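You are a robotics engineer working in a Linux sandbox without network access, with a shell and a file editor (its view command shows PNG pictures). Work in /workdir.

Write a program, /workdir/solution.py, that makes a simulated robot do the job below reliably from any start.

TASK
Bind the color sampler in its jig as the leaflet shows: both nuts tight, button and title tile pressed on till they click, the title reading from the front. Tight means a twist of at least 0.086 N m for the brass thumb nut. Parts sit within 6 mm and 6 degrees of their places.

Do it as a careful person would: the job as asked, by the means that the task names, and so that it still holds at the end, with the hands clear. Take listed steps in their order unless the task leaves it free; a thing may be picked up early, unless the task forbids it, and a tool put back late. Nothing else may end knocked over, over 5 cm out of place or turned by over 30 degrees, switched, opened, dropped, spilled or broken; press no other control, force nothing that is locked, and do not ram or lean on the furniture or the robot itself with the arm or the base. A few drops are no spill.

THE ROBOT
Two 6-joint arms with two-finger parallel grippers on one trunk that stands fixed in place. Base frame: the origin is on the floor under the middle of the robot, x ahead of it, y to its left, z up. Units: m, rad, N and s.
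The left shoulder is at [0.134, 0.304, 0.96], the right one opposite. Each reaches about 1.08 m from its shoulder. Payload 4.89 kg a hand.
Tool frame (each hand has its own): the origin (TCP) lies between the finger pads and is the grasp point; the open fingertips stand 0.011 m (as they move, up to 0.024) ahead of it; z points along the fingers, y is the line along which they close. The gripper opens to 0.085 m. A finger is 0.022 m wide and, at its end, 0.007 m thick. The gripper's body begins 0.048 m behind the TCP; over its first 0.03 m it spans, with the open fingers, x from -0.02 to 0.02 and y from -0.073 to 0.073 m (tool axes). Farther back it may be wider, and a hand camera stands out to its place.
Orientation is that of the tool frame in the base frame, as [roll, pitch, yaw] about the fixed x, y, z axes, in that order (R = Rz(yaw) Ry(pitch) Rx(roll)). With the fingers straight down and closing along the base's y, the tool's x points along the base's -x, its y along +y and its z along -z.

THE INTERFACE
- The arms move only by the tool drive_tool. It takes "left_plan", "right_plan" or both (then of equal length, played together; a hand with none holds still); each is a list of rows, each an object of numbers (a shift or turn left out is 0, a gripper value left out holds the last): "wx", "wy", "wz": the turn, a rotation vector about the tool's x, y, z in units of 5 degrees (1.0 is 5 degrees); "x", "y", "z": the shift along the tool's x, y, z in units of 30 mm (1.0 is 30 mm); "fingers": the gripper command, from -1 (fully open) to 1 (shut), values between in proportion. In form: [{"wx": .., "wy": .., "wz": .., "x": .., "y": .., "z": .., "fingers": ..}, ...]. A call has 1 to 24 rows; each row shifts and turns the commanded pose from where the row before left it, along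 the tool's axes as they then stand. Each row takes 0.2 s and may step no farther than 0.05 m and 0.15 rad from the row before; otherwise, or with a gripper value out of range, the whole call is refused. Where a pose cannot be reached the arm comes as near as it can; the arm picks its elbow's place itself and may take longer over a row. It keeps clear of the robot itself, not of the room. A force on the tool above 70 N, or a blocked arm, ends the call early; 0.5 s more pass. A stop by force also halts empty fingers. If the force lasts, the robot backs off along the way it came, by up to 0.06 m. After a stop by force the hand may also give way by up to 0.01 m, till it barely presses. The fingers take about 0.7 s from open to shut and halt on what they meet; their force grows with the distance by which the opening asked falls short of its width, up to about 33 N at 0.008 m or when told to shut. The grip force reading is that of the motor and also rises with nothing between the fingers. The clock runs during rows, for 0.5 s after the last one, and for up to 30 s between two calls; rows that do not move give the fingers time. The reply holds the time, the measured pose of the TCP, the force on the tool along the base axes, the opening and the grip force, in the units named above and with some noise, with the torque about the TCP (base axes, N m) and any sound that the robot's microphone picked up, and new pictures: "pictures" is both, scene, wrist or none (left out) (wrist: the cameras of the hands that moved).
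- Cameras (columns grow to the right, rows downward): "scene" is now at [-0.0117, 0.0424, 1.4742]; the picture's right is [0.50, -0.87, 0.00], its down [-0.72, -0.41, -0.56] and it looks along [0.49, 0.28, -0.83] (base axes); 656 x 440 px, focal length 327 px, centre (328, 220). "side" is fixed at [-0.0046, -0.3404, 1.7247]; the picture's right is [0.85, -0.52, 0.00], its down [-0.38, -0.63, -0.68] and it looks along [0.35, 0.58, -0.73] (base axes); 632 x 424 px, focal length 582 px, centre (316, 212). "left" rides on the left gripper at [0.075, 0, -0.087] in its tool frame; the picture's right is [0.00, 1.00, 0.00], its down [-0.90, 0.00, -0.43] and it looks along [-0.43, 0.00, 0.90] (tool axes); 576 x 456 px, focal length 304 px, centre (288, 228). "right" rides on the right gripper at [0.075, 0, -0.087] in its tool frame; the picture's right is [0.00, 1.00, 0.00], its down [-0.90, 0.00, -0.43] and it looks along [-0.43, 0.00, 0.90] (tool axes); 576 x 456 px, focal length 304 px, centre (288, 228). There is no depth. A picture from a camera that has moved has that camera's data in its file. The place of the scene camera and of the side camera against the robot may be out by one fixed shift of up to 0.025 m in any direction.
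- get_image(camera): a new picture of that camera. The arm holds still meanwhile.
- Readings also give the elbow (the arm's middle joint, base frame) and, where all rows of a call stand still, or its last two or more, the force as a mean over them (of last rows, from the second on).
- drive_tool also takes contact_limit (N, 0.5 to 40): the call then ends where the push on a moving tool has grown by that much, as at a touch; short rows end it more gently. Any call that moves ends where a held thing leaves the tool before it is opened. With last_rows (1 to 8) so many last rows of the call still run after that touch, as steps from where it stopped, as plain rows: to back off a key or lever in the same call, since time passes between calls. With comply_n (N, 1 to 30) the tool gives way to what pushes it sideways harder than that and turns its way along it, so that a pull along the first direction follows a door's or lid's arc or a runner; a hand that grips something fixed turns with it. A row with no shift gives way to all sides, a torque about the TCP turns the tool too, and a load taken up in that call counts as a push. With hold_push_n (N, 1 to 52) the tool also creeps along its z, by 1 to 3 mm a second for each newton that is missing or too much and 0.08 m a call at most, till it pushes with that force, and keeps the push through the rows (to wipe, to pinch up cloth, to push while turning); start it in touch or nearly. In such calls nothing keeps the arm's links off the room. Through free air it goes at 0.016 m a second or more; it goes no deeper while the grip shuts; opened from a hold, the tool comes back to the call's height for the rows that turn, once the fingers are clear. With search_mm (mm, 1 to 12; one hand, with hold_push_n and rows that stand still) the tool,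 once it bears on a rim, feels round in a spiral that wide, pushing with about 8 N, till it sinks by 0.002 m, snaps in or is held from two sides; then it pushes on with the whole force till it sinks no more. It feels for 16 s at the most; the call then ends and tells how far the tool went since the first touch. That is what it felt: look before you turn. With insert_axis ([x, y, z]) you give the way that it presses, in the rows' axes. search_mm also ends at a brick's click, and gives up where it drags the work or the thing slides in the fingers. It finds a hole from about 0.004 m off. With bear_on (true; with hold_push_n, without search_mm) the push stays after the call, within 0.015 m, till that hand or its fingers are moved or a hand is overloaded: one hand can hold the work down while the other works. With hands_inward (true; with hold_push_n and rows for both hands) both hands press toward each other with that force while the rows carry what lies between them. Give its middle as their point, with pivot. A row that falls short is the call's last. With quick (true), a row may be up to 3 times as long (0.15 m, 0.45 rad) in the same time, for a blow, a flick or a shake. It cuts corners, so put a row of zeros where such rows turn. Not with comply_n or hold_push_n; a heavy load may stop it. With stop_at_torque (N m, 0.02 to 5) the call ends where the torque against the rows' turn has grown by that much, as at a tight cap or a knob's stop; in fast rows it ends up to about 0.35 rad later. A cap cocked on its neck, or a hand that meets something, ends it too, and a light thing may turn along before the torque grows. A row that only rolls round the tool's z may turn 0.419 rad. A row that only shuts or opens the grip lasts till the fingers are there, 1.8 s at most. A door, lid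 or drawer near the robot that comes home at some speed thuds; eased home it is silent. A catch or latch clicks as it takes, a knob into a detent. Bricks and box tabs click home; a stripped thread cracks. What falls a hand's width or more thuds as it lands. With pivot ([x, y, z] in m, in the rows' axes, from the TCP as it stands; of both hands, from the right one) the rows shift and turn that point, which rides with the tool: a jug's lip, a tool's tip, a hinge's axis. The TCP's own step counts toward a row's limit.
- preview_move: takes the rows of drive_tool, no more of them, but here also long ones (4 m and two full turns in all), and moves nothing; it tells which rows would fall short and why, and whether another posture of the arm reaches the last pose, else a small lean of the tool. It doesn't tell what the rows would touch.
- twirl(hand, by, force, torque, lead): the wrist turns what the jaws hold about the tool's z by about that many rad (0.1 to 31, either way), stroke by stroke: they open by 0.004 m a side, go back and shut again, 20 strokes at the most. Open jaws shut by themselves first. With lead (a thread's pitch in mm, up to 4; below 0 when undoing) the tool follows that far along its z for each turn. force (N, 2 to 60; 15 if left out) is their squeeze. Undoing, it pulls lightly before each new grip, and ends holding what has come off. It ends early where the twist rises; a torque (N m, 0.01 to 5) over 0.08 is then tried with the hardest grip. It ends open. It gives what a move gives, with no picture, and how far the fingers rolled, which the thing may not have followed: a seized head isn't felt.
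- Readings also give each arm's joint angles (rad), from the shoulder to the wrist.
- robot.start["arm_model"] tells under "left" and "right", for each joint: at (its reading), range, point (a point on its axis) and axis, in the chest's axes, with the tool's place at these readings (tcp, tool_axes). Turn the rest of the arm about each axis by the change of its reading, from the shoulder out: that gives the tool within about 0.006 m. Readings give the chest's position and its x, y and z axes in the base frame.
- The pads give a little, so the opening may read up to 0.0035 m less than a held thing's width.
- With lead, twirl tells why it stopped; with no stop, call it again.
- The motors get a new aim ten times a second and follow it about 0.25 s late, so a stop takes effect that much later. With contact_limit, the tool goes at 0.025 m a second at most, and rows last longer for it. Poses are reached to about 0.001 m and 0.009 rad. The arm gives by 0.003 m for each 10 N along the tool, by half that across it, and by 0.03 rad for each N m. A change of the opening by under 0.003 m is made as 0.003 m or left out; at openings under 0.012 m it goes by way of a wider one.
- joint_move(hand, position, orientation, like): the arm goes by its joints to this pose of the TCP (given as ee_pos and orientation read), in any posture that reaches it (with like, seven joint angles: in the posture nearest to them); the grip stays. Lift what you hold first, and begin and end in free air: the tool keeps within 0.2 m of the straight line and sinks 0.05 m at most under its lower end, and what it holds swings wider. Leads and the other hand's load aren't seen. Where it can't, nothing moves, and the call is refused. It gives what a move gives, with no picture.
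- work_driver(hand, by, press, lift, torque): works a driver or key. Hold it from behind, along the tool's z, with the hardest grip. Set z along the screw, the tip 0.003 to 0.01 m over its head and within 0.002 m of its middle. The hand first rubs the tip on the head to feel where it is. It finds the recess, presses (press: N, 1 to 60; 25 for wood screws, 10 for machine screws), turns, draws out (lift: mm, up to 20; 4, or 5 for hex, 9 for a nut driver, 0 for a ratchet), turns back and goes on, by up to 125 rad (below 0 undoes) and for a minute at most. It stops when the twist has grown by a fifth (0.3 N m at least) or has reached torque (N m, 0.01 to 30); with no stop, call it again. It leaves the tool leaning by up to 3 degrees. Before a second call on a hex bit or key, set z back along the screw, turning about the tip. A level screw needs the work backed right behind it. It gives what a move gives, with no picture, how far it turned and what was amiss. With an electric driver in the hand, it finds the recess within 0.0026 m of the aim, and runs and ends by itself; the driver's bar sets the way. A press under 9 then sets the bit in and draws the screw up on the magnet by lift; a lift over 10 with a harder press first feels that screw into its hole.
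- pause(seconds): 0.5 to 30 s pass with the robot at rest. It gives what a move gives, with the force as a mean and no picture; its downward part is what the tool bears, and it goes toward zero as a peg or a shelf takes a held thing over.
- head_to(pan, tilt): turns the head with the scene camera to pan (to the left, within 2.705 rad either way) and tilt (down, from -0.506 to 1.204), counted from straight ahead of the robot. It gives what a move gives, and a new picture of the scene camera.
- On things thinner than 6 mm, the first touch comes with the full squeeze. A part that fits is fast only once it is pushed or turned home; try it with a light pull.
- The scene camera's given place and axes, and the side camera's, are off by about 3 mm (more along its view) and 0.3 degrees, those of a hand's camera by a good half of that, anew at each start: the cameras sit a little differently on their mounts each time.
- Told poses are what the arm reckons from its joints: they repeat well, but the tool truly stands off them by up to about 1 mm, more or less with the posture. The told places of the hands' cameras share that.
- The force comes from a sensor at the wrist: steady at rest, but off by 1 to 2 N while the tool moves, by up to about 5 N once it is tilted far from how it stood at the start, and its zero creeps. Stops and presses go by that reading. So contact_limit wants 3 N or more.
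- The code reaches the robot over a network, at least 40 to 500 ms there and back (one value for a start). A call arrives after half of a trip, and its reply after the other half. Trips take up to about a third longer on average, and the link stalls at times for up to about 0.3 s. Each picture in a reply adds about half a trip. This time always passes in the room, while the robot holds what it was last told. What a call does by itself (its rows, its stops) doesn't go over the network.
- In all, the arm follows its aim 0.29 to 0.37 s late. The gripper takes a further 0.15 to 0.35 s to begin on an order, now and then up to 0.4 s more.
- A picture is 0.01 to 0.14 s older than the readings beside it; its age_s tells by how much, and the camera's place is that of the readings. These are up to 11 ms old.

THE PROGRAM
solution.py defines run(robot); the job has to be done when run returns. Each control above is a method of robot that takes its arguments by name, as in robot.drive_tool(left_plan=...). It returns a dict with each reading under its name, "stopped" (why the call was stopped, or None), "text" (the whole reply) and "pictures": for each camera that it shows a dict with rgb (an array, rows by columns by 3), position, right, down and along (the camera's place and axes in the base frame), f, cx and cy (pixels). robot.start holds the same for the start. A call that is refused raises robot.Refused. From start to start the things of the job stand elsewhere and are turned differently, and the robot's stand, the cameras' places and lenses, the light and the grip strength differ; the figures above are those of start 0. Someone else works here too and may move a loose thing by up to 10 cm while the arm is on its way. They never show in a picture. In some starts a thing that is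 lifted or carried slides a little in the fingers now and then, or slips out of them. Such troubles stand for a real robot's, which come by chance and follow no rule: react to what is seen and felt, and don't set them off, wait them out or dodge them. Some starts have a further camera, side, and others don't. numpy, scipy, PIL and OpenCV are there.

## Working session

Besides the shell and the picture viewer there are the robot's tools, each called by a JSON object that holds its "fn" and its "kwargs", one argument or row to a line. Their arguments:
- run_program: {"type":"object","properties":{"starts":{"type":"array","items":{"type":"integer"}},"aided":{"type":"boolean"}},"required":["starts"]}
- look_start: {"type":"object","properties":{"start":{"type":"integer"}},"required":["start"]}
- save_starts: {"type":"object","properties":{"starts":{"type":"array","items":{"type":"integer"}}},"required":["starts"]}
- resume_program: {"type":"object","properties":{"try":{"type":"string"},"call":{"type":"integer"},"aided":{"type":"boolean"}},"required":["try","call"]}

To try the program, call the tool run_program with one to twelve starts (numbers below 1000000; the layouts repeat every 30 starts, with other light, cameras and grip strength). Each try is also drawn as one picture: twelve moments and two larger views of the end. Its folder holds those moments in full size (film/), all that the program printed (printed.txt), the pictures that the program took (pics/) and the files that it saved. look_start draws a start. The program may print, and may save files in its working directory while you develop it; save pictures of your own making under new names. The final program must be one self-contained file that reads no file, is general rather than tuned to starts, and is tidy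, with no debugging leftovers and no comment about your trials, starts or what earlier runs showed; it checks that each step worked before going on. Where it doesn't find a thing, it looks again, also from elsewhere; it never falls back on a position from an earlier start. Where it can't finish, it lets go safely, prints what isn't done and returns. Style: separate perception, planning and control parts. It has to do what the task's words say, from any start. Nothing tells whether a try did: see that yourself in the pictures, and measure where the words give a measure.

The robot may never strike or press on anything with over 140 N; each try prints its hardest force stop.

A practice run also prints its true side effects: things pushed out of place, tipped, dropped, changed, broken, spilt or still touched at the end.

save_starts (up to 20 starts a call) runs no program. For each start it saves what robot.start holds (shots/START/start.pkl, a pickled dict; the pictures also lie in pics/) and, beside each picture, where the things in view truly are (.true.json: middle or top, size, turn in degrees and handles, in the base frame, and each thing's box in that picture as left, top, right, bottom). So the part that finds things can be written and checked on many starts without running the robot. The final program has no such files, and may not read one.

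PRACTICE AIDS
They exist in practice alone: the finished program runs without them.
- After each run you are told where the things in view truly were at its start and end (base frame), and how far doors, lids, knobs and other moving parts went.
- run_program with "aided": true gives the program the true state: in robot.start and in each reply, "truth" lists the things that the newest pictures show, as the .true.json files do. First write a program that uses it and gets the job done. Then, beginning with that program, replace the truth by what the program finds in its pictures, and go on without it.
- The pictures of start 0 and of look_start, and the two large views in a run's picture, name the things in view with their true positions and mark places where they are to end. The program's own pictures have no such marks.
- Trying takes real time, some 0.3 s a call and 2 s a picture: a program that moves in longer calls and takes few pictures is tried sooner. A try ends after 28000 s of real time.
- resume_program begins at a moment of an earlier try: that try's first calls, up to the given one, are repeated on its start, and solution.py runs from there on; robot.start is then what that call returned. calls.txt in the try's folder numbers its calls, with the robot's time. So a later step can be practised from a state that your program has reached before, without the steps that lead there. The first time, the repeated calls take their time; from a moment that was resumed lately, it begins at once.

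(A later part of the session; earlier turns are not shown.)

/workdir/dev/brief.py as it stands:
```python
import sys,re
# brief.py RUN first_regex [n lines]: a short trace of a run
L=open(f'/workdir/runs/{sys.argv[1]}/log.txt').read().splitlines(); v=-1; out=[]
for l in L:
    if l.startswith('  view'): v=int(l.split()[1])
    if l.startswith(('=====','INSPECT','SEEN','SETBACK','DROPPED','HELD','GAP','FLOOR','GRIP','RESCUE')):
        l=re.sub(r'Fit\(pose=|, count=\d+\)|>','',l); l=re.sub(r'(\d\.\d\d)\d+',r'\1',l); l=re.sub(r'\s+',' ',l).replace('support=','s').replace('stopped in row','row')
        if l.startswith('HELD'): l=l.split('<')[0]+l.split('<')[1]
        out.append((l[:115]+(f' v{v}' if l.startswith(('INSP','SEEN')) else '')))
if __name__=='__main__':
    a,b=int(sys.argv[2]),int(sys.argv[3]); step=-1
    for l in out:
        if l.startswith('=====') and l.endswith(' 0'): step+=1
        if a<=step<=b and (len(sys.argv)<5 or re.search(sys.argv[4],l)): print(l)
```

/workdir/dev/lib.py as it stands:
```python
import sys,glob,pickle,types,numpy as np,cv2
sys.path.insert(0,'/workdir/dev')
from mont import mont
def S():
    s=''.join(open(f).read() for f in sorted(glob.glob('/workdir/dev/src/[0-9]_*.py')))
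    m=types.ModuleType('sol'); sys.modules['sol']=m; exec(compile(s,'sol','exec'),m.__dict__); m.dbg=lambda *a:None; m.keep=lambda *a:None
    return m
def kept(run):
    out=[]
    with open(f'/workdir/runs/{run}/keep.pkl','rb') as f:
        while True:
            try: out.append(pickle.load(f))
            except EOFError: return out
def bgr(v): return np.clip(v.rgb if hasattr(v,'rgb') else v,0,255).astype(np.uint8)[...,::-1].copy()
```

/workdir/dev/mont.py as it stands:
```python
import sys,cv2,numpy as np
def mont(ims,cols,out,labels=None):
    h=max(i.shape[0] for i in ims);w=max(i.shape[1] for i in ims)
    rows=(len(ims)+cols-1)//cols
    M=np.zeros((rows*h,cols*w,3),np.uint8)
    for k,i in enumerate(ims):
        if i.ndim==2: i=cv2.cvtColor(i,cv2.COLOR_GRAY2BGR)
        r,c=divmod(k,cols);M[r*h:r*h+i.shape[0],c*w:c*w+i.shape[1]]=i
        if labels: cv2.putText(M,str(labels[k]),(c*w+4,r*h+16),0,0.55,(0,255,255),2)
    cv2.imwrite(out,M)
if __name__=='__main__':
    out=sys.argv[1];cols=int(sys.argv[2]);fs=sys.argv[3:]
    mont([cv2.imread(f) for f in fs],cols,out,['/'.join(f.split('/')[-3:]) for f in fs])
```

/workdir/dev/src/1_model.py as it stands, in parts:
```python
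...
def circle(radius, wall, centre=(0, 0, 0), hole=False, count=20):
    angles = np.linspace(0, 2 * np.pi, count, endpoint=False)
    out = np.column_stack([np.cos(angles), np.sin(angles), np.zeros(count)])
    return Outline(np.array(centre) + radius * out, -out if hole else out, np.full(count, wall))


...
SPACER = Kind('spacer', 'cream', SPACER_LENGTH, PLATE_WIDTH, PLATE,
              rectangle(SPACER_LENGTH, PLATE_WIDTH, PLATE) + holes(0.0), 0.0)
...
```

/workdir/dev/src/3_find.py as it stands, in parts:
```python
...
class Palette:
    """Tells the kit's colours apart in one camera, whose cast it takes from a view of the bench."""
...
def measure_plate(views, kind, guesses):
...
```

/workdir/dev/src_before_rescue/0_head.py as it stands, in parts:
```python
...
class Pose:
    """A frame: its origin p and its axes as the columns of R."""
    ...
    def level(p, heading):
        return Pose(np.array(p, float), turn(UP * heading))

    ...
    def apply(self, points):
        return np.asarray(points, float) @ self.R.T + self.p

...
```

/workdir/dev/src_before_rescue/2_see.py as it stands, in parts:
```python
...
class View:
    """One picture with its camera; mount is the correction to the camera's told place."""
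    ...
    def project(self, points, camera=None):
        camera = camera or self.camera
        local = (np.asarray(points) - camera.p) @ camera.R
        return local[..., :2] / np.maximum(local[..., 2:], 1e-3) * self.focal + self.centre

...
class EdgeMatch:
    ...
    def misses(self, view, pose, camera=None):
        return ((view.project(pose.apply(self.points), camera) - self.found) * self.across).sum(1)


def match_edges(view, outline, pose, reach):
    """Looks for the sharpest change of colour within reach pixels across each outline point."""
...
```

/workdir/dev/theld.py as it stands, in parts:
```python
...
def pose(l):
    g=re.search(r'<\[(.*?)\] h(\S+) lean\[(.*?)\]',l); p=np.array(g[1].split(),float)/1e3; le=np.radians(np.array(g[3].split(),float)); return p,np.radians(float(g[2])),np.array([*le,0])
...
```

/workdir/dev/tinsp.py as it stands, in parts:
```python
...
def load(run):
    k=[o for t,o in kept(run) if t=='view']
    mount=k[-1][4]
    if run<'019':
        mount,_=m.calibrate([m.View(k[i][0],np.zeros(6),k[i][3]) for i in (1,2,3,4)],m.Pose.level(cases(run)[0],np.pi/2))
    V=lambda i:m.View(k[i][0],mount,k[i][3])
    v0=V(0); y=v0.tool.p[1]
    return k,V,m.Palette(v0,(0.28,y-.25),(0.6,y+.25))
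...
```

```bash
cd /workdir && python3 dev/brief.py 025_start119 10 11 | head -60; cat dev/showv.py; cat dev/sec.sh
```

```text
===== stack the spacer 0
INSPECT spacer 0.93 <[360.5 424.5 756.44] h90.16 lean[ 0.57 -1.01], s0.97 True v192
HELD [ 0.78 0.54 13.59] h0.71 lean[-0.21 0.17] 
DROPPED spacer <[490.54 381.63 836.93] h89.93 lean[-0.17 0.21]
SETBACK stack the spacer the spacer slipped out of the fingers t 1334.7
===== stack the spacer 1
SEEN spacer <[489.46 382.75 782.16] h90.14 lean[-0.01 1.82], s0.52 False off [-1.03 0.38 0.23] v195
SEEN high spacer <[484.56 380.7 783.1 ] h88.86 lean[16.93 2.95], s0.57 False False v197
INSPECT spacer 0.49 <[465.84 382.29 731.15] h90.16 lean[4.18 3.24], s0.65 True v199
GRIP [(47.3, array([0.00, 0.00]), np.float64(0.05)), (16.8, array([0.00, 0.02]), np.float64(0.02)), (16.8, array([0
SETBACK stack the spacer the arm fell short (row 17 (left hand): the force on the tool changed by as much as was as
===== stack the spacer 2
SEEN spacer <[489.31 382.14 781.42] h91.54 lean[0.39 0.05], s0.51 False off [-1.18 -0.23 -0.50] v201
SEEN high spacer <[494.31 386.22 733.97] h91.47 lean[ 1.09 -0.86], s0.58 False False v203
INSPECT spacer 0.66 <[482.48 390.89 747.27] h90.84 lean[5.51 1.09], s0.60 False v205
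INSPECT spacer 0.47 <[484.98 383.01 775.21] h91.33 lean[-5.92 -0.24], s0.51 False v210
INSPECT spacer 0.63 <[464.93 380.69 728.98] h90.20 lean[3.26 2.95], s0.59 False v212
INSPECT spacer 0.43 <[460.96 150.58 757.92] h-2.09 lean[38.45 -2.21], s0.67 True v214
GRIP [(8.9, array([0. , 0.00]), np.float64(0.05)), (2.5, array([-0. , 0.02]), np.float64(0.02)), (2.5, array([-0. ,
SETBACK stack the spacer the fingers missed the spacer t 1452.5
===== stack the spacer 3
SEEN spacer <[489.41 382.16 781.11] h91.48 lean[ 0.21 -0.02], s0.51 False off [-1.08 -0.20 -0.81] v217
SEEN high spacer <[484.15 380.69 784.02] h89.80 lean[18.35 1.76], s0.57 False False v219
INSPECT spacer 0.66 <[476.36 385.35 734.67] h91.36 lean[3.34 0.12], s0.60 False v221
INSPECT spacer 0.58 <[483.38 394.12 799.68] h91.38 lean[-7.75 -0.44], s0.62 False v227
INSPECT spacer 0.6 <[485.72 386.32 739.64] h91.35 lean[18.73 0.24], s0.60 False v229
INSPECT spacer 0.59 <[482.98 394.2 800.72] h91.34 lean[-1.51 -0.14], s0.60 False v231
INSPECT spacer 0.45 <[490.42 382.22 781.72] h91.20 lean[-4.89 -3.8 ], s0.60 False v234
INSPECT spacer 0.66 <[465.94 379.34 728.34] h90.49 lean[4.34 3.35], s0.66 True v236
INSPECT spacer 0.62 <[475.89 388.77 791.39] h90.19 lean[-4. 2.32], s0.57 False v238
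INSPECT spacer 0.43 <[461.03 151.2 757.43] h-2.62 lean[36.74 -4.5 ], s0.61 False v240
INSPECT spacer 0.46 <[461.08 150.28 745.74] h174.08 lean[-22.14 -4.88], s0.61 False v242
INSPECT spacer 0.3 <[463.41 751.12 600.54] h87.58 lean[-1.3 15.2], s0.51 False v244
INSPECT spacer 0.32 <[436.66 746.1 745.27] h90.62 lean[ 2.4 15.94], s0.56 False v246
INSPECT spacer 0.47 <[485.68 386.73 786.58] h78.51 lean[ 9.53 22.56], s0.51 False v251
INSPECT spacer 0.61 <[496.46 381.23 729.04] h91.62 lean[ 4.79 -0.44], s0.60 False v253
INSPECT spacer 0.67 <[466.94 378.76 724.13] h91.30 lean[0.72 0.06], s0.53 False v255
INSPECT spacer 0.43 <[458.12 147.83 766.4 ] h-3.00 lean[49.04 -3.4 ], s0.57 False v257
SETBACK stack the spacer the arm fell short (row 17 (left hand): the arm was blocked; the commanded pose is now the
===== stack the spacer 4
SEEN spacer <[489.46 382.96 782.51] h90.04 lean[0.13 1.94], s0.56 False off [-1.03 0.59 0.58] v259
SEEN high spacer <[488.77 382.3 782.27] h91.99 lean[ 3.06 -0.8 ], s0.57 False True v261
INSPECT spacer 0.62 <[481.95 385.33 739.22] h91.09 lean[17.89 0.81], s0.70 True v263
GRIP [(42.1, array([0.02 , 0.00]), np.float64(0.05)), (42.1, array([0.02 , 0.00]), np.float64(0.05)), (47.1, array(
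SETBACK stack the spacer the arm fell short (row 12 (left hand): the force on the tool changed by as much as was as
===== stack the spacer 5
SEEN spacer <[489.12 382.93 782.52] h89.93 lean[-0.33 2.04], s0.57 False off [-1.37 0.55 0.59] v265
SEEN high spacer <[488.89 382.51 782.17] h91.74 lean[-0.17 -0.72], s0.57 False True v267
INSPECT spacer 0.66 <[482.17 394.31 800.73] h90.98 lean[-3.05 0.38], s0.60 False v269
INSPECT spacer 0.58 <[483.42 394.02 800.07] h91.25 lean[-4.15 -0.2 ], s0.64 True v275
GRIP [(0.0, array([0., 0.]), np.float64(0.05)), (0.0, array([0., 0.]), np.float64(0.05)), (2.7, array([0., 0.]), np
HELD [ 0.12 -0.23 14.09] h0.02 lean[-0.01 0.55] 
SETBACK stack the spacer the arm fell short (row 5 (left hand): the force on the tool changed by as much as was ask
===== stack the spacer 6
SEEN spacer <[489.24 382.78 783. ] h89.78 lean[-0.27 1.99], s0.55 False off [-1.25 0.41 1.06] v279
SEEN high spacer <[495.22 394.07 803.84] h91.97 lean[10.74 -1.17], s0.61 False False v281
INSPECT spacer 0.48 <[483.79 379.66 776.89] h89.74 lean[21.38 2.16], s0.60 False v286
INSPECT spacer 0.62 <[464.95 380.92 730.1 ] h90.38 lean[5.29 1.97], s0.64 True v288
GRIP [(47.2, array([0.00, 0.00]), np.float64(0.05)), (18.3, array([0.00, 0.02]), np.float64(0.02)), (18.3, array([0
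SETBACK stack the spacer the arm fell short (row 18 (left hand): the force on the tool changed by as much as was as
import sys; sys.path.insert(0,'/workdir/dev')
from lib import *
# usage: showv.py out cols run:view ...
ims=[];labs=[];cache={}
for a in sys.argv[3:]:
    r,vs=a.split(':')
    if r not in cache: cache[r]=[o for t,o in kept(r) if t=='view']
    for v in vs.split(','):
        ims.append(bgr(cache[r][int(v)][0]['rgb'])); labs.append(f'{r}:{v}')
mont(ims,int(sys.argv[2]),sys.argv[1],labs)
#!/bin/bash
# sec.sh run 'section regex' [nth] [lines]: prints one attempt of a step
awk -v pat="$2" -v n="${3:-1}" '/^=====/{f=0; if ($0 ~ pat){c++; if(c==n) f=1}} f' /workdir/runs/$1/log.txt | sed -E 's/Fit\(pose=//g; s/support=(0\.[0-9][0-9])[0-9]*/s\1/g; s/ lean\[ ?-?0\. +-?0\.\]//g; s/  +/ /g; s/\{.contact_limit.: /{c/; s/stopped in row/row/; s/; the commanded pose.*//' | cut -c1-${W:-170}
```

```bash
cd /workdir && python3 dev/showv.py dev/o.png 3 025_start119:194,195,276 025_start121:48,49,50 025_start120:107,108,117; W=190 bash dev/sec.sh 025_start121 'green leaf 1' | tail -22
```

```text
 drive n5 <[438.1 294.63 836.8 ] h89.29> 
 t309.6 <[438.2 294.63 836.9 ] h89.32 lean[ 0.11 -0.09]> F [-0.6, 0.1, 0.7] [-0.03, -0.09, 0.02] w 0.0704 0.0 
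 drive n4 <[477.93 293.76 836.71] h89.34> 
 t311.1 <[477.9 293.73 835.9 ] h89.32 lean[0.11 0.02]> F [0.1, 0.3, 0.1] [-0.07, 0.01, 0.02] w 0.0704 0.0 
 drive n16 <[477.93 293.76 786.22] h89.34> {c8}
 t315.0 <[478.1 293.53 786.9 ] h89.32 lean[ 0.11 -0.09]> F [-0.3, 0.4, 0.4] [-0.08, -0.04, 0.03] w 0.0704 0.0 
 view 50
HOVER <[478.09 293.7 761.15] h89.38>, s0.92, count=242) [ 0.1578 -0.0627 0. ]
 miss [-0.0109 0.1707 -0. ]
 drive n6 <[478.1 293.53 779.01] h89.34> {c4}
 t317.1 <[478.1 293.43 779.1 ] h89.32 lean[0.11 0.02]> F [-0.4, 0.5, 0.5] [-0.08, -0.06, 0.02] w 0.0704 0.0 
 drive n5 <[478.1 293.43 779.1 ] h89.34> 
 t319.2 <[478.2 293.43 779.2 ] h89.32 lean[0.11 0.02]> F [-0.2, -0.1, 0.1] [0.01, -0.04, 0.02] w 0.0624 0.1 
 drive n5 <[478.2 293.43 779.2 ] h89.34> 
 t321.0 <[478. 293.33 786.2 ] h89.73 lean[0.17 0.38]> F [-0.3, -2.8, 14.1] [0.0, 0.4, 0.2] w 0.0192 31.8 row 3 (left hand): the held thing left the tool
 drive n5 <[478. 293.33 786.2 ] h89.34> 
 t324.5 <[477.8 293.83 788.6 ] h89.67 lean[0.29 0.89]> F [-0.4, -0.1, -0.1] [0.0, -0.07, 0.02] w 0.0708 0.0 
SETBACK stack the green leaf the fingers missed the green leaf t 324.5
 drive n8 <[477.8 293.83 840. ] h89.34> 
 t326.9 <[477.2 293.73 832.6 ] h89.21 lean[-0. -0.02]> F [-0.1, 0.3, -0.5] [-0.06, -0.03, 0.01] w 0.0708 0.0 
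 drive n4 <[477.8 293.83 840. ] h89.34> 
 t328.4 <[477.8 293.93 840.1 ] h89.21 lean[-0. -0.02]> F [-0.2, 0.2, -0.5] [-0.07, -0.04, 0.01] w 0.0708 0.1 
```

View /workdir/dev/o.png

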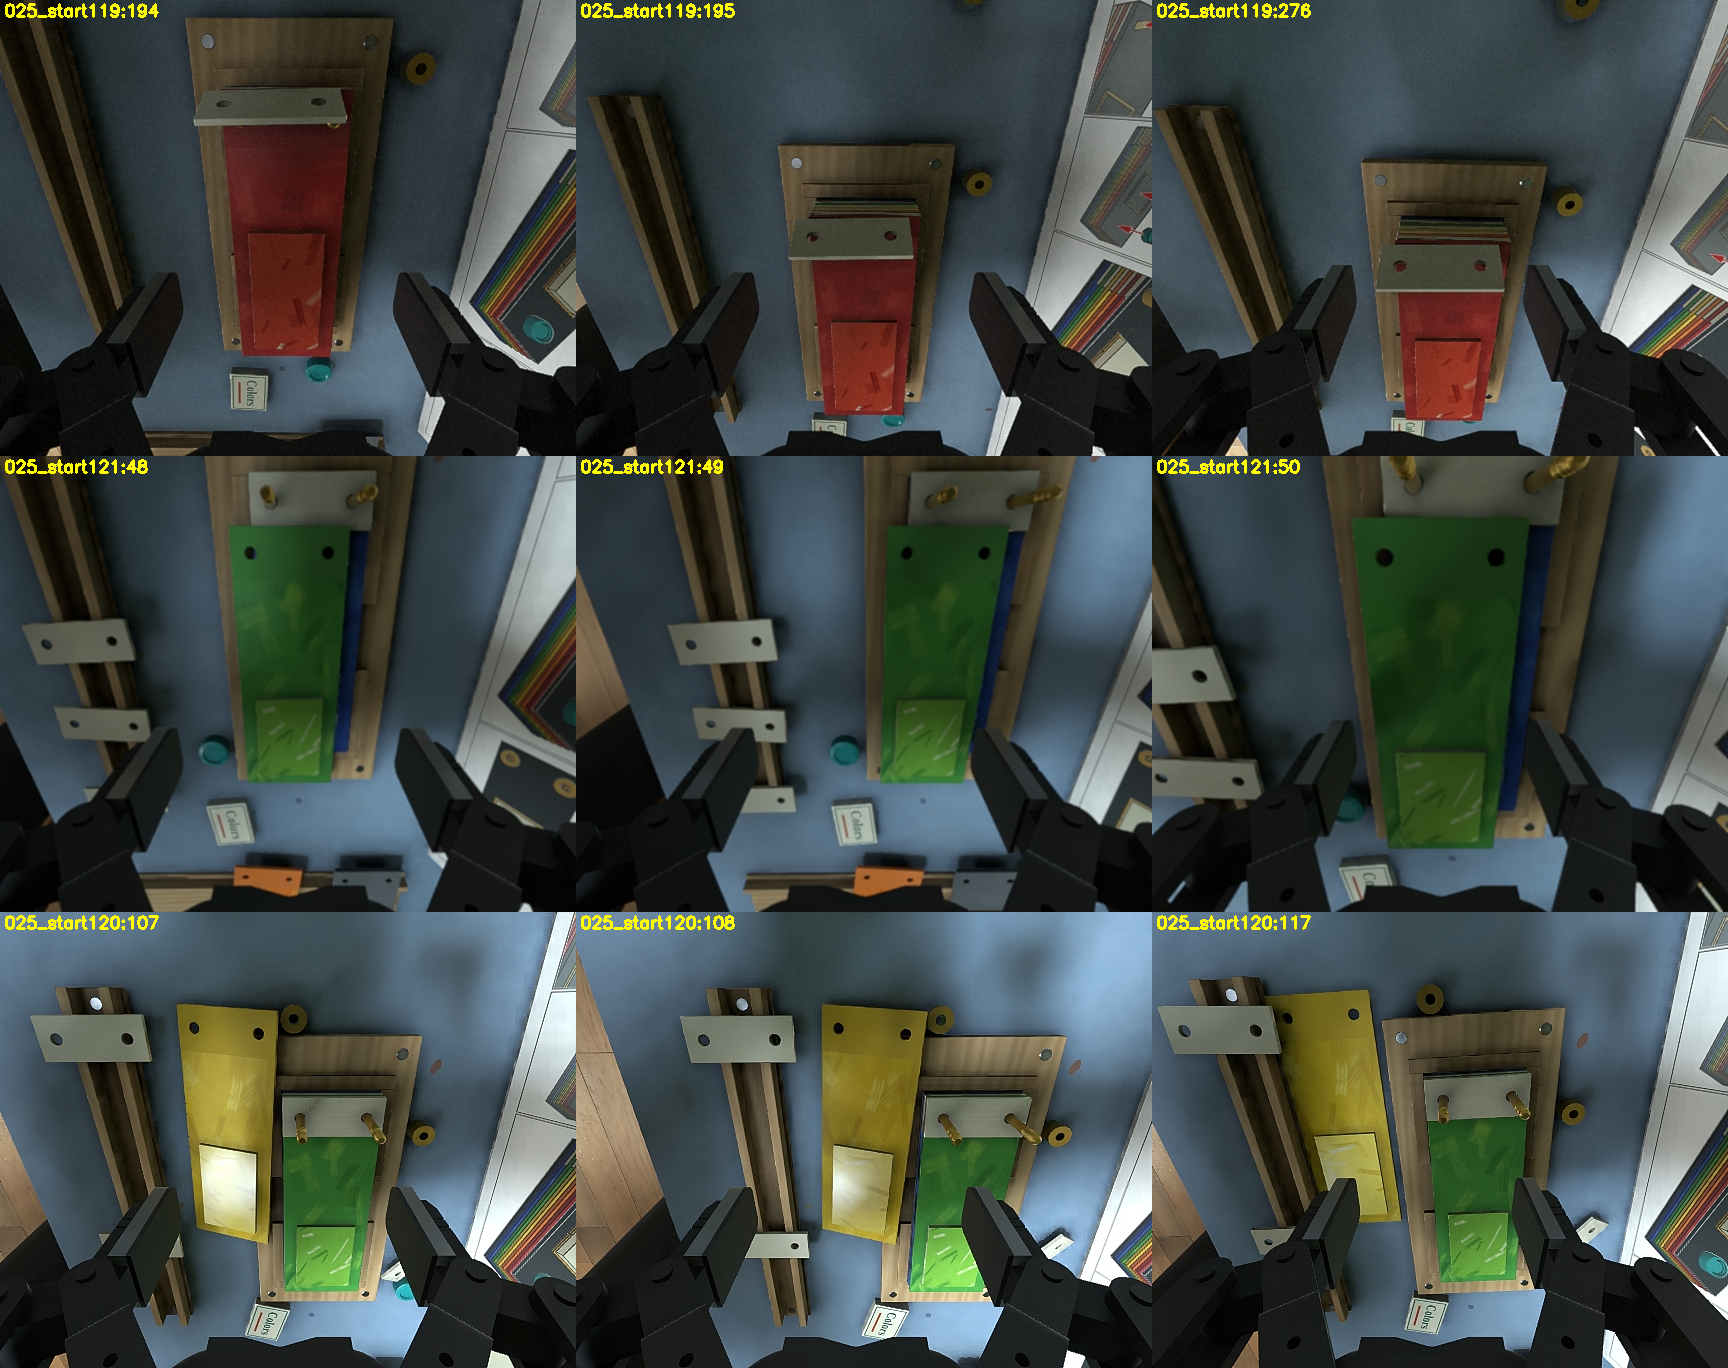

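```bash
cd /workdir && W=190 bash dev/sec.sh 025_start119 'spacer 3' 1 | grep -B8 -A6 'blocked' | head -40; echo ......; W=190 bash dev/sec.sh 025_start120 'spacer 1' 2 | tail -22
```

```text
 drive n15 <[396.35 140.16 836.93] h18.00> 
 t1617.5 <[398.33 139.59 838.32] h18.68 lean[-0.36 0.06]> F [0.1, -0.1, -0.1] [-0.01, 0.08, 0.0] w 0.0853 0.1 
 view 256
 drive n5 <[453.42 158.7 836.93] h18.00> 
 t1619.8 <[453.43 159.19 835.92] h18.68 lean[-0.25 0.1 ]> F [-0.5, -0.2, 0.4] [0.0, -0.01, -0.02] w 0.0853 0.0 
 view 257
INSPECT spacer 0.43 <[458.12 147.83 766.4 ] h-3.00 lean[49.04 -3.4 ]>, s0.57, count=151) False
 drive n20 <[644.05 652.14 836.93] h90.00> 
 t1625.7 <[553.93 650.29 835.52] h90.18 lean[-0.52 0.2 ]> F [-0.1, -0.4, 0.4] [0.03, 0.03, 0.01] w 0.0853 0.0 row 17 (left hand): the arm was blocked
SETBACK stack the spacer the arm fell short (row 17 (left hand): the arm was blocked
 drive n4 <[553.93 650.29 840. ] h90.00> 
 t1627.3 <[553.73 650.09 839.32] h90.13 lean[-0.52 0.2 ]> F [0.0, 0.2, -0.4] [-0.05, 0.06, -0.01] w 0.0853 0.1 the left forearm leant on something, up to 14 N stops so far: 1
......
 drive n5 <[555.34 314.2 836.83] h150.00> 
 t584.1 <[555.24 314.4 836.83] h150.00 lean[ 0.12 -0.2 ]> F [0.2, 0.4, -0.2] [-0.06, 0.01, 0.02] w 0.0359 0.0 
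 drive n17 <[552.81 290.22 836.75] h-127.73 lean[-2.06 8.89]> 
 t588.5 <[552.24 290.5 837.03] h-127.84 lean[-2.3 8.83]> F [0.5, 1.0, -0.4] [-0.16, 0.09, 0.02] w 0.0359 0.1 
 drive n16 <[552.81 290.22 785.08] h-127.73 lean[-2.06 8.89]> {c8}
 t592.6 <[552.84 290.6 786.03] h-127.84 lean[-2.3 8.83]> F [1.0, 1.0, 0.2] [-0.13, 0.15, 0.04] w 0.0359 0.0 
 view 83
HOVER <[562.57 305.16 747.56] h142.33 lean[ 0.09 11.64]>, s0.97, count=91) [ 0.3135 -0.1609 -0. ]
 miss [ 0.2884 -0.543 -0. ]
 drive n12 <[552.84 290.6 769.4 ] h-127.73 lean[-2.06 8.89]> {c4}
 t596.1 <[552.24 291.2 774.33] h-127.84 lean[-2.3 8.83]> F [1.1, 1.3, 1.2] [-0.18, 0.14, 0.05] w 0.0359 0.1 row 11 (left hand): touch
 drive n5 <[552.24 291.2 774.33] h-127.73 lean[-2.06 8.89]> 
 t598.4 <[552.24 291.2 774.53] h-127.84 lean[-2.3 8.83]> F [0.9, 1.0, 1.0] [-0.17, 0.15, 0.03] w 0.0283 0.0 
 drive n7 <[552.24 291.2 769.4 ] h-127.73 lean[-2.06 8.89]> {c4}
 t600.0 <[552.34 291.1 774.53] h-127.84 lean[-2.3 8.83]> F [0.6, 1.4, 1.5] [-0.17, 0.12, 0.04] w 0.0279 0.1 row 4 (left hand): touch
 drive n5 <[552.34 291.1 774.53] h-127.73 lean[-2.06 8.89]> 
 t602.3 <[552.34 291.1 774.53] h-127.84 lean[-2.3 8.83]> F [0.9, 1.2, 0.5] [-0.16, 0.13, 0.01] w 0.0 22.3 
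 drive n5 <[552.34 291.1 774.53] h-127.73 lean[-2.06 8.89]> 
 t604.6 <[552.34 291. 774.43] h-127.80 lean[-1.97 9.07]> F [0.9, 1.3, 0.8] [-0.17, 0.13, 0.02] w 0.0359 0.0 
SETBACK stack the spacer the fingers missed the spacer t 604.6
 drive n9 <[552.34 291. 840. ] h-127.73 lean[-2.06 8.89]> 
 t607.3 <[552.64 291.2 839.53] h-127.84 lean[-1.94 8.91]> F [1.2, 1.1, -0.3] [-0.19, 0.18, 0.03] w 0.0359 0.0 
```

```bash
cd /workdir && python3 dev/brief.py 025_start125 0 20 'DROPPED|INSPECT|GRIP|SEEN high|=====.* 1$' | cut -c1-125 | awk '/DROPPED/{p=1} /=====.* 0/{p=0} p' | grep -v '=====' | head -80
```

```text
DROPPED blue leaf <[456.78 476.81 836.68] h91.10 lean[ 0.05 -0.04]
SEEN high blue leaf <[490.12 314.96 756.81] h89.92 lean[0.33 9.02], s0.72 False True v15
INSPECT blue leaf 0.98 <[454.27 492.49 753.73] h91.01 lean[ 2.12 -0.89], s0.94 True v18
INSPECT spacer 0.88 <[355.6 312.19 755.87] h87.11 lean[ 1.13 -0.46], s0.98 True v30
DROPPED spacer <[489.47 383.57 836.68] h89.88 lean[ 0.11 -0.02]
SEEN high spacer <[488.58 383.85 754.63] h90.13 lean[ 1.33 -5.21], s0.68 False True v35
INSPECT spacer 0.53 <[488.3 361.23 757.7 ] h83.08 lean[ 1.73 -0.55], s0.96 True v37
GRIP [(1.7, array([0., 0.]), np.float64(0.05)), (1.7, array([0., 0.]), np.float64(0.05)), (29.0, array([0., 0.]), n
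INSPECT green leaf 0.98 <[345.41 28.9 755.95] h88.64 lean[ 0.04 -0.27], s0.84 True v48
DROPPED green leaf <[456.06 248.84 836.77] h89.60 lean[ 0.09 -0.07]
SEEN high green leaf <[489.59 315.64 755.55] h89.90 lean[-0.04 1.24], s0.74 False True v53
INSPECT green leaf 0.97 <[444.96 233.71 755.68] h90.61 lean[ 0.2 -12.39], s0.96 True v56
GRIP [(7.5, array([ 0. , -0.00]), np.float64(0.05)), (4.6, array([-0.01, -0.00]), np.float64(0.05)), (5.2, array([-
INSPECT green leaf 0.99 <[429.14 616.56 756.28] h91.80 lean[0.22 0.14], s0.90 True v59
INSPECT spacer 0.91 <[359.82 256.3 755.9 ] h79.63 lean[ 1.52 -0.62], s1.0 True v70
DROPPED spacer <[473.16 366.79 836.68] h88.60 lean[ 0.1 -0.08]
SEEN high spacer <[489.85 383.5 761.35] h91.24 lean[-5.93 -6.56], s0.64 False True v75
INSPECT spacer 0.42 <[447.09 349.94 756.34] h88.30 lean[ 0.87 -30.14], s0.98 True v77
INSPECT spacer 0.83 <[447.07 349.95 756.43] h88.29 lean[ 0.81 -30.3 ], s1.0 True v79
GRIP [(18.0, array([ 0.00, -0.01]), np.float64(0.05)), (2.5, array([0. , 0.00]), np.float64(0.02)), (2.5, array([0.
INSPECT spacer 0.39 <[429.89 616.15 745.99] h92.01 lean[0.43 0.55], s0.98 True v82
INSPECT yellow leaf 0.66 <[321.85 577.12 755.16] h92.03 lean[ 0.03 -24.63], s1.0 True v92
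INSPECT yellow leaf 0.72 <[321.87 577.01 755.07] h92.05 lean[ 0.01 -24.61], s0.99 True v94
GRIP [(10.4, array([-0. , -0.00]), np.float64(0.05)), (7.4, array([-0.05, -0.00]), np.float64(0.05)), (7.7, array([
INSPECT yellow leaf 0.77 <[331.06 577.88 756.04] h88.54 lean[0.08 0.09], s0.95 True v96
INSPECT yellow leaf 0.78 <[331.13 578.08 755.41] h88.59 lean[-0.32 0.38], s0.94 True v98
DROPPED yellow leaf <[391.79 477.35 836.68] h89.09 lean[0.04 0.08]
SEEN high yellow leaf <[489.97 315.19 760.73] h90.15 lean[ 0.19 -1.09], s0.78 False True v103
INSPECT yellow leaf 0.78 <[376.98 500.64 757.37] h88.48 lean[-1.33 -0.08], s0.96 True v106
INSPECT spacer 0.81 <[355.74 367.89 756.16] h86.48 lean[ 0.87 -0.36], s0.99 True v117
DROPPED spacer <[489.5 383.71 836.68] h89.88 lean[0.11 0.09]
INSPECT orange leaf 0.97 <[437.02 11.18 755.87] h82.80 lean[ 0.02 -0.42], s0.98 True v125
DROPPED orange leaf <[485.37 291.57 836.68] h89.34 lean[-0. -0.03]
SEEN high orange leaf <[482.29 276.93 772.7 ] h88.45 lean[-1.37 -1.35], s0.79 True False v130
INSPECT orange leaf 0.96 <[482.14 268.66 772.88] h88.60 lean[-0.07 -0.31], s0.93 True v132
GRIP [(1.5, array([0., 0.]), np.float64(0.05)), (1.5, array([0., 0.]), np.float64(0.05)), (3.0, array([-0.05, 0. ])
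INSPECT spacer 0.92 <[360.4 424.62 756.18] h89.32 lean[0.48 0.14], s0.97 True v144
DROPPED spacer <[403.58 410.52 836.68] h89.51 lean[0.06 0.11]
SEEN high spacer <[489.85 383.48 773.57] h90.51 lean[-6.29 -1.72], s0.62 False True v149
INSPECT spacer 0.92 <[366.16 421.93 756.37] h89.26 lean[-0.25 -0.47], s1.0 True v152
INSPECT spacer 0.89 <[366.15 421.76 755.99] h89.16 lean[ 1.48 -0.11], s0.98 True v154
INSPECT red leaf 0.96 <[544.52 599.73 755.72] h89.97 lean[ 0.22 -0.48], s0.90 True v164
DROPPED red leaf <[506.04 409.3 836.68] h89.91 lean[-0.04 0.14]
SEEN high red leaf <[487.89 321.08 780.78] h-90.33 lean[-1.01 -0.15], s0.63 False False v169
INSPECT red leaf 0.66 <[508.48 431.59 775.39] h89.84 lean[-24.81 -0.09], s0.94 True v172
GRIP [(0.0, array([-0.00, -0. ]), np.float64(0.05)), (0.0, array([-0.00, -0. ]), np.float64(0.05)), (2.4, array([0.
INSPECT spacer 0.91 <[355.9 196.49 756.35] h94.10 lean[1.54 0.01], s0.97 True v183
DROPPED spacer <[476.04 364.18 836.68] h90.31 lean[0.15 0.03]
SEEN high spacer <[489.66 383.83 778.92] h90.36 lean[-3.9 -5.17], s0.59 False True v188
INSPECT spacer 0.59 <[445.41 333.7 764.28] h89.74 lean[ 0.23 -52.31], s1.0 True v191
GRIP [(34.3, array([ 0. , -0.02]), np.float64(0.04)), (2.4, array([ 0., -0.]), np.float64(0.02)), (2.4, array([ 0.,
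INSPECT spacer 0.43 <[431.56 615.24 745.8 ] h92.89 lean[ 1.38 -0.06], s0.99 True v194
INSPECT front cover 0.74 <[544.55 29.85 756.42] h89.89 lean[-0.01 0.14], s0.85 True v204
DROPPED front cover <[518.52 148.91 836.68] h89.89 lean[0.02 0.09]
SEEN high front cover <[489.77 315.44 778.11] h89.51 lean[-0.5 -0.61], s0.64 False True v209
INSPECT front cover 0.76 <[520.84 133.4 754.06] h90.03 lean[-2.5 -0.27], s0.87 True v212
INSPECT nut 0.97 <[410.18 472.51 750.68] h90.00 lean[0. 0.], s0.86 True v223
DROPPED nut <[446.38 417.88 836.68] h89.88 lean[0.07 0.05]
INSPECT nut 0.26 <[429.89 437.03 736.31] h90.00 lean[0. 0.], s0.46 False v228
INSPECT nut 0.48 <[481.89 460.06 750.68] h90.00 lean[0. 0.], s0.88 True v230
INSPECT nut 0.97 <[481.73 460.29 750.68] h90.00 lean[0. 0.], s0.90 True v232
INSPECT nut 0.96 <[432.5 439.74 750.68] h90.00 lean[0. 0.], s0.84 True v242
DROPPED nut <[470.44 411.39 836.68] h89.88 lean[-0.06 0.05]
INSPECT nut 0.87 <[470.74 382.51 796.67] h90.00 lean[0. 0.], s0.71 True v247
INSPECT nut 0.96 <[470.86 382.59 796.77] h90.00 lean[0. 0.], s0.76 True v249
INSPECT nut 0.29 <[481.71 403.11 763.52] h90.00 lean[0. 0.], s0.86 True v251
INSPECT nut 0.57 <[481.86 402.89 762.98] h90.00 lean[0. 0.], s0.82 True v253
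INSPECT button 0.94 <[562.89 276.89 747.68] h90.00 lean[0. 0.], s0.75 True v266
DROPPED button <[514.62 266.21 837.08] h127.54 lean[-0.06 -0.05]
INSPECT button 0.93 <[592.59 260.36 747.68] h90.00 lean[0. 0.], s0.82 True v274
INSPECT button 0.93 <[592.66 260.37 747.68] h90.00 lean[0. 0.], s0.73 True v276
INSPECT title tile 0.86 <[430.22 140.38 747.68] h124.34 lean[0. 0.], s0.99 True v288
DROPPED title tile <[452.6 205.65 836.68] h111.56 lean[-0.04 -0.08]
INSPECT title tile 0.52 <[442.13 174.99 747.68] h116.11 lean[0. 0.], s0.96 True v295
INSPECT title tile 0.86 <[442.09 174.83 747.68] h116.05 lean[0. 0.], s0.99 True v297
```

```bash
cd /workdir && grep -l 'leant' runs/*/log.txt; grep -h 'leant' runs/*/log.txt | cut -c1-220 | head; ls runs/025_start119 runs/025_start119/film | head -40; grep -n 'blocked' runs/025_start119/log.txt | cut -c1-160
```

```text
runs/025_start119/log.txt
    t1625.7 <[553.93 650.29 835.52] h90.18 lean[-0.52  0.2 ]> F [-0.1, -0.4, 0.4] [0.03, 0.03, 0.01] w 0.0853 0.0 stopped in row 17 (left hand): the arm was blocked; the commanded pose is now the measured one the left fo
    t1627.3 <[553.73 650.09 839.32] h90.13 lean[-0.52  0.2 ]> F [0.0, 0.2, -0.4] [-0.05, 0.06, -0.01] w 0.0853 0.1  the left forearm leant on something, up to 14 N stops so far: 1
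    t1630.7 <[491.53 322.69 839.82] h90.13 lean[-0.52  0.2 ]> F [0.1, 0.6, -0.1] [-0.1, 0.06, -0.01] w 0.0853 0.1  the left forearm leant on something, up to 4 N stops so far: 1
    t1951.2 <[555.83 648.29 830.72] h89.89 lean[-0.86  0.32]> F [0.1, -0.1, -0.2] [-0.02, 0.09, 0.0] w 0.0853 0.0 stopped in row 17 (left hand): the arm was blocked; the commanded pose is now the measured one the left fo
    t1952.8 <[555.83 647.99 840.42] h89.89 lean[-0.92  0.38]> F [0.5, 0.0, 0.1] [-0.02, 0.14, -0.01] w 0.0853 0.0  the left forearm leant on something, up to 13 N stops so far: 2
    t1957.0 <[ 419.73  317.69 1006.52] h-179.88 lean[ -0.86 -11.12]> F [0.3, 0.4, -0.4] [-0.06, 0.08, -0.02] w 0.0853 0.1  the left forearm leant on something, up to 7 N stops so far: 2
runs/025_start119:
calls.txt
film
film.png
keep.pkl
log.txt
pics
printed.txt
solution.py

runs/025_start119/film:
00_0s.png
01_54s.png
02_107s.png
03_183s.png
04_288s.png
05_450s.png
06_702s.png
07_869s.png
08_1076s.png
09_1332s.png
10_1643s.png
11_1959s.png
1657:    t1625.7 <[553.93 650.29 835.52] h90.18 lean[-0.52  0.2 ]> F [-0.1, -0.4, 0.4] [0.03, 0.03, 0.01] w 0.0853 0.0 stopped in row 17 (left hand): the arm wa
1658:SETBACK stack the spacer the arm fell short (stopped in row 17 (left hand): the arm was blocked; the commanded pose is now the measured one) t 1625.7
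1972:    t1951.2 <[555.83 648.29 830.72] h89.89 lean[-0.86  0.32]> F [0.1, -0.1, -0.2] [-0.02, 0.09, 0.0] w 0.0853 0.0 stopped in row 17 (left hand): the arm wa
1973:SETBACK stack the spacer the arm fell short (stopped in row 17 (left hand): the arm was blocked; the commanded pose is now the measured one) t 1951.2
```

View /workdir/runs/025_start119/film.png

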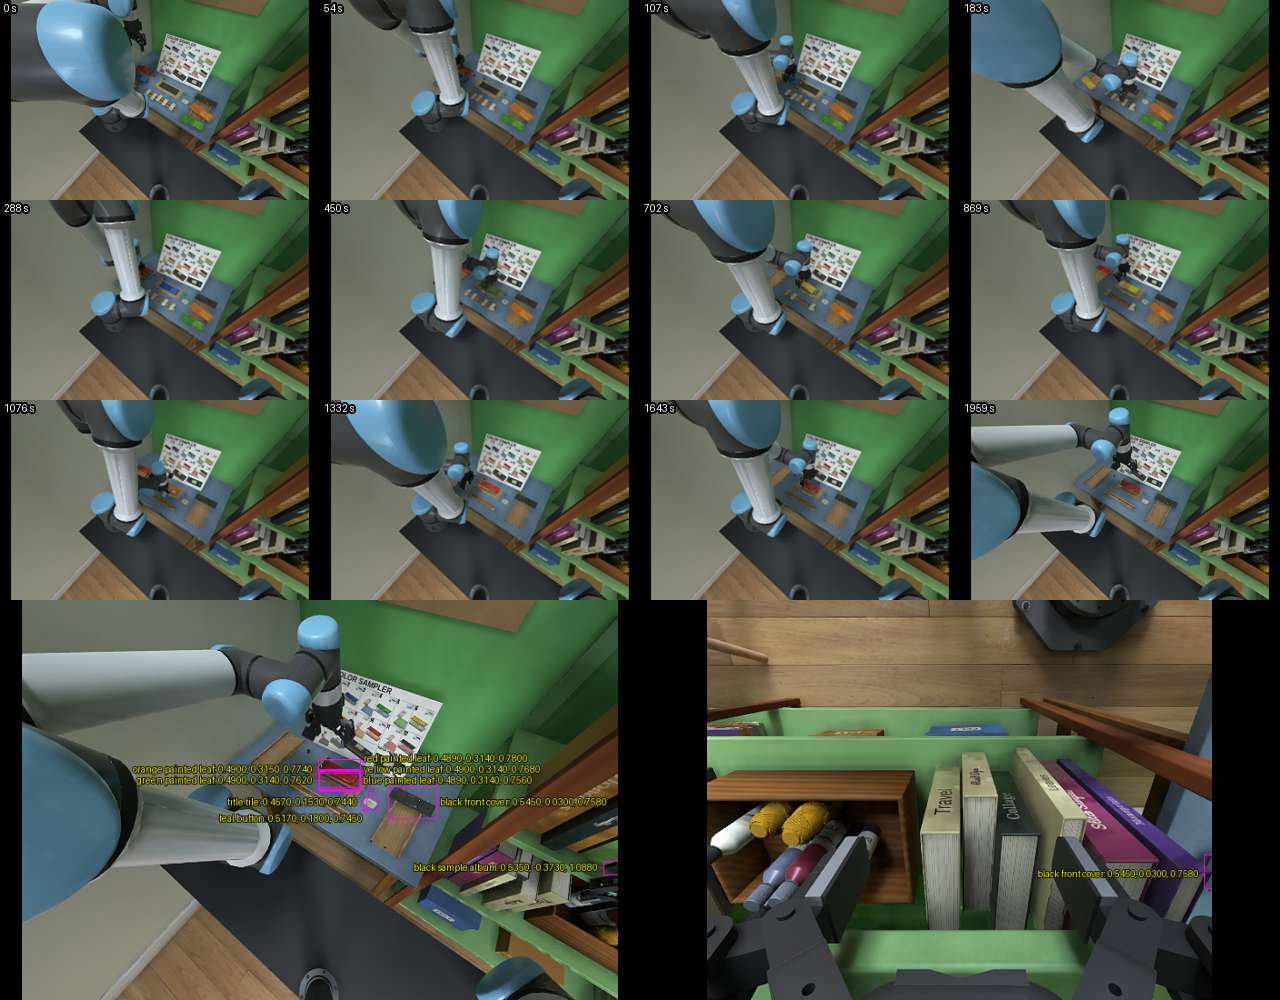

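```bash
cd /workdir && cat dev/lib.py | head -30; python3 - <<'E'
import pickle,numpy as np,glob
np.set_printoptions(precision=3,suppress=True)
s=pickle.load(open(sorted(glob.glob('shots/*/start.pkl'))[0],'rb'))
m=s['arm_model']['left']
print(m.keys() if isinstance(m,dict) else type(m))
print(m)
E
grep -n -m3 -B1 -A1 'leant' runs/025_start119/calls.txt | cut -c1-300; ls shots | tr '\n' ' '
```

```text
import sys,glob,pickle,types,numpy as np,cv2
sys.path.insert(0,'/workdir/dev')
from mont import mont
def S():
    s=''.join(open(f).read() for f in sorted(glob.glob('/workdir/dev/src/[0-9]_*.py')))
    m=types.ModuleType('sol'); sys.modules['sol']=m; exec(compile(s,'sol','exec'),m.__dict__); m.dbg=lambda *a:None; m.keep=lambda *a:None
    return m
def kept(run):
    out=[]
    with open(f'/workdir/runs/{run}/keep.pkl','rb') as f:
        while True:
            try: out.append(pickle.load(f))
            except EOFError: return out
def bgr(v): return np.clip(v.rgb if hasattr(v,'rgb') else v,0,255).astype(np.uint8)[...,::-1].copy()
dict_keys(['at', 'range', 'point', 'axis', 'slides', 'tcp', 'tool_axes'])
{'at': [-0.56636, -0.01658, 0.0, 1.93697, 1.92056, 1.57097, -0.56549], 'range': [[-2.96706, 2.96706], [-1.65806, 1.95477], [0.0, 0.0], [0.03491, 2.86234], [-1.15192, 4.76475], [-2.96706, 2.96706], [-3.05433, 3.05433]], 'point': [[0.06, 0.42, 0.0], [0.1341, 0.3035, 0.0], [0.1341, 0.3035, 0.0], [0.0578, 0.4103, 0.4249], [0.3686, 0.6079, 0.2907], [0.4367, 0.5008, 0.2907], [0.5211, 0.5544, 0.1907]], 'axis': [[0.0, 0.0, -1.0], [-0.5366, 0.8439, 0.0], [0.0, 0.0, 0.0], [-0.5366, 0.8439, 0.0], [0.5366, -0.8439, 0.0], [0.8439, 0.5366, 0.0002], [0.0, -0.0003, 1.0]], 'slides': [False, False, False, False, False, False, False], 'tcp': [0.5211, 0.5545, 0.0486], 'tool_axes': [[-1.0, -0.0009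, 0.0], [-0.0009, 1.0, 0.0003], [0.0, 0.0003, -1.0]]}
0 1 10 11 12 13 14 15 16 17 18 19 2 20 21 22 23 24 25 26 27 28 29 3 4 5 6 7 8 9 
```

```bash
cd /workdir && cat > dev/tperch.py <<'E'
import sys; sys.path.insert(0,'/workdir/dev')
from lib import *
m=S(); V=[o for t,o in kept('025_start119') if t=='view']
def view(i): return m.View(V[i][0],V[i][4],V[i][3])
pal=m.Palette(m.View(V[0][0],opening=.085),(0.28,.08),(0.6,.58))
for i in (195,197,275,276):
    print(i,[ (t['name'],t.get('middle'),t.get('turn'),t.get('tilt')) for t in V[i][5] if 'spacer' in t['name'] and t.get('middle',[0,0,0])[2]>.785])
views=[view(196),view(197)]
out=[]
for z in (.799,):
    g=m.Pose.level([.483,.394,z],np.radians(91))
    f=m.measure_plate(views,m.SPACER,[g]); print(f)
    for v in views:
        im=cv2.resize(bgr(v),None,fx=3,fy=3,interpolation=cv2.INTER_CUBIC)
        mt=m.match_edges(v,m.SPACER.outline,f.pose,1.5); good=(np.abs(mt.misses(v,f.pose))<.7)&(mt.weight>.1)
        px=v.project(f.pose.apply(mt.points))
        for p,gd in zip(px,good): cv2.circle(im,(int(p[0]*3+1),int(p[1]*3+1)),2,(0,255,0) if gd else (0,0,255),-1)
        c=(px.mean(0)*3).astype(int); out.append(im[max(0,c[1]-200):max(0,c[1]-200)+400,c[0]-300:c[0]+300])
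cv2.imwrite('dev/o.png',np.hstack(out))
E
python3 dev/tperch.py
```

```text
195 []
197 []
275 []
276 []
Fit(pose=<[482.92 393.13 796.54] h92.83 lean[-16.11  -3.74]>, support=0.5004810004810004, count=185)
```

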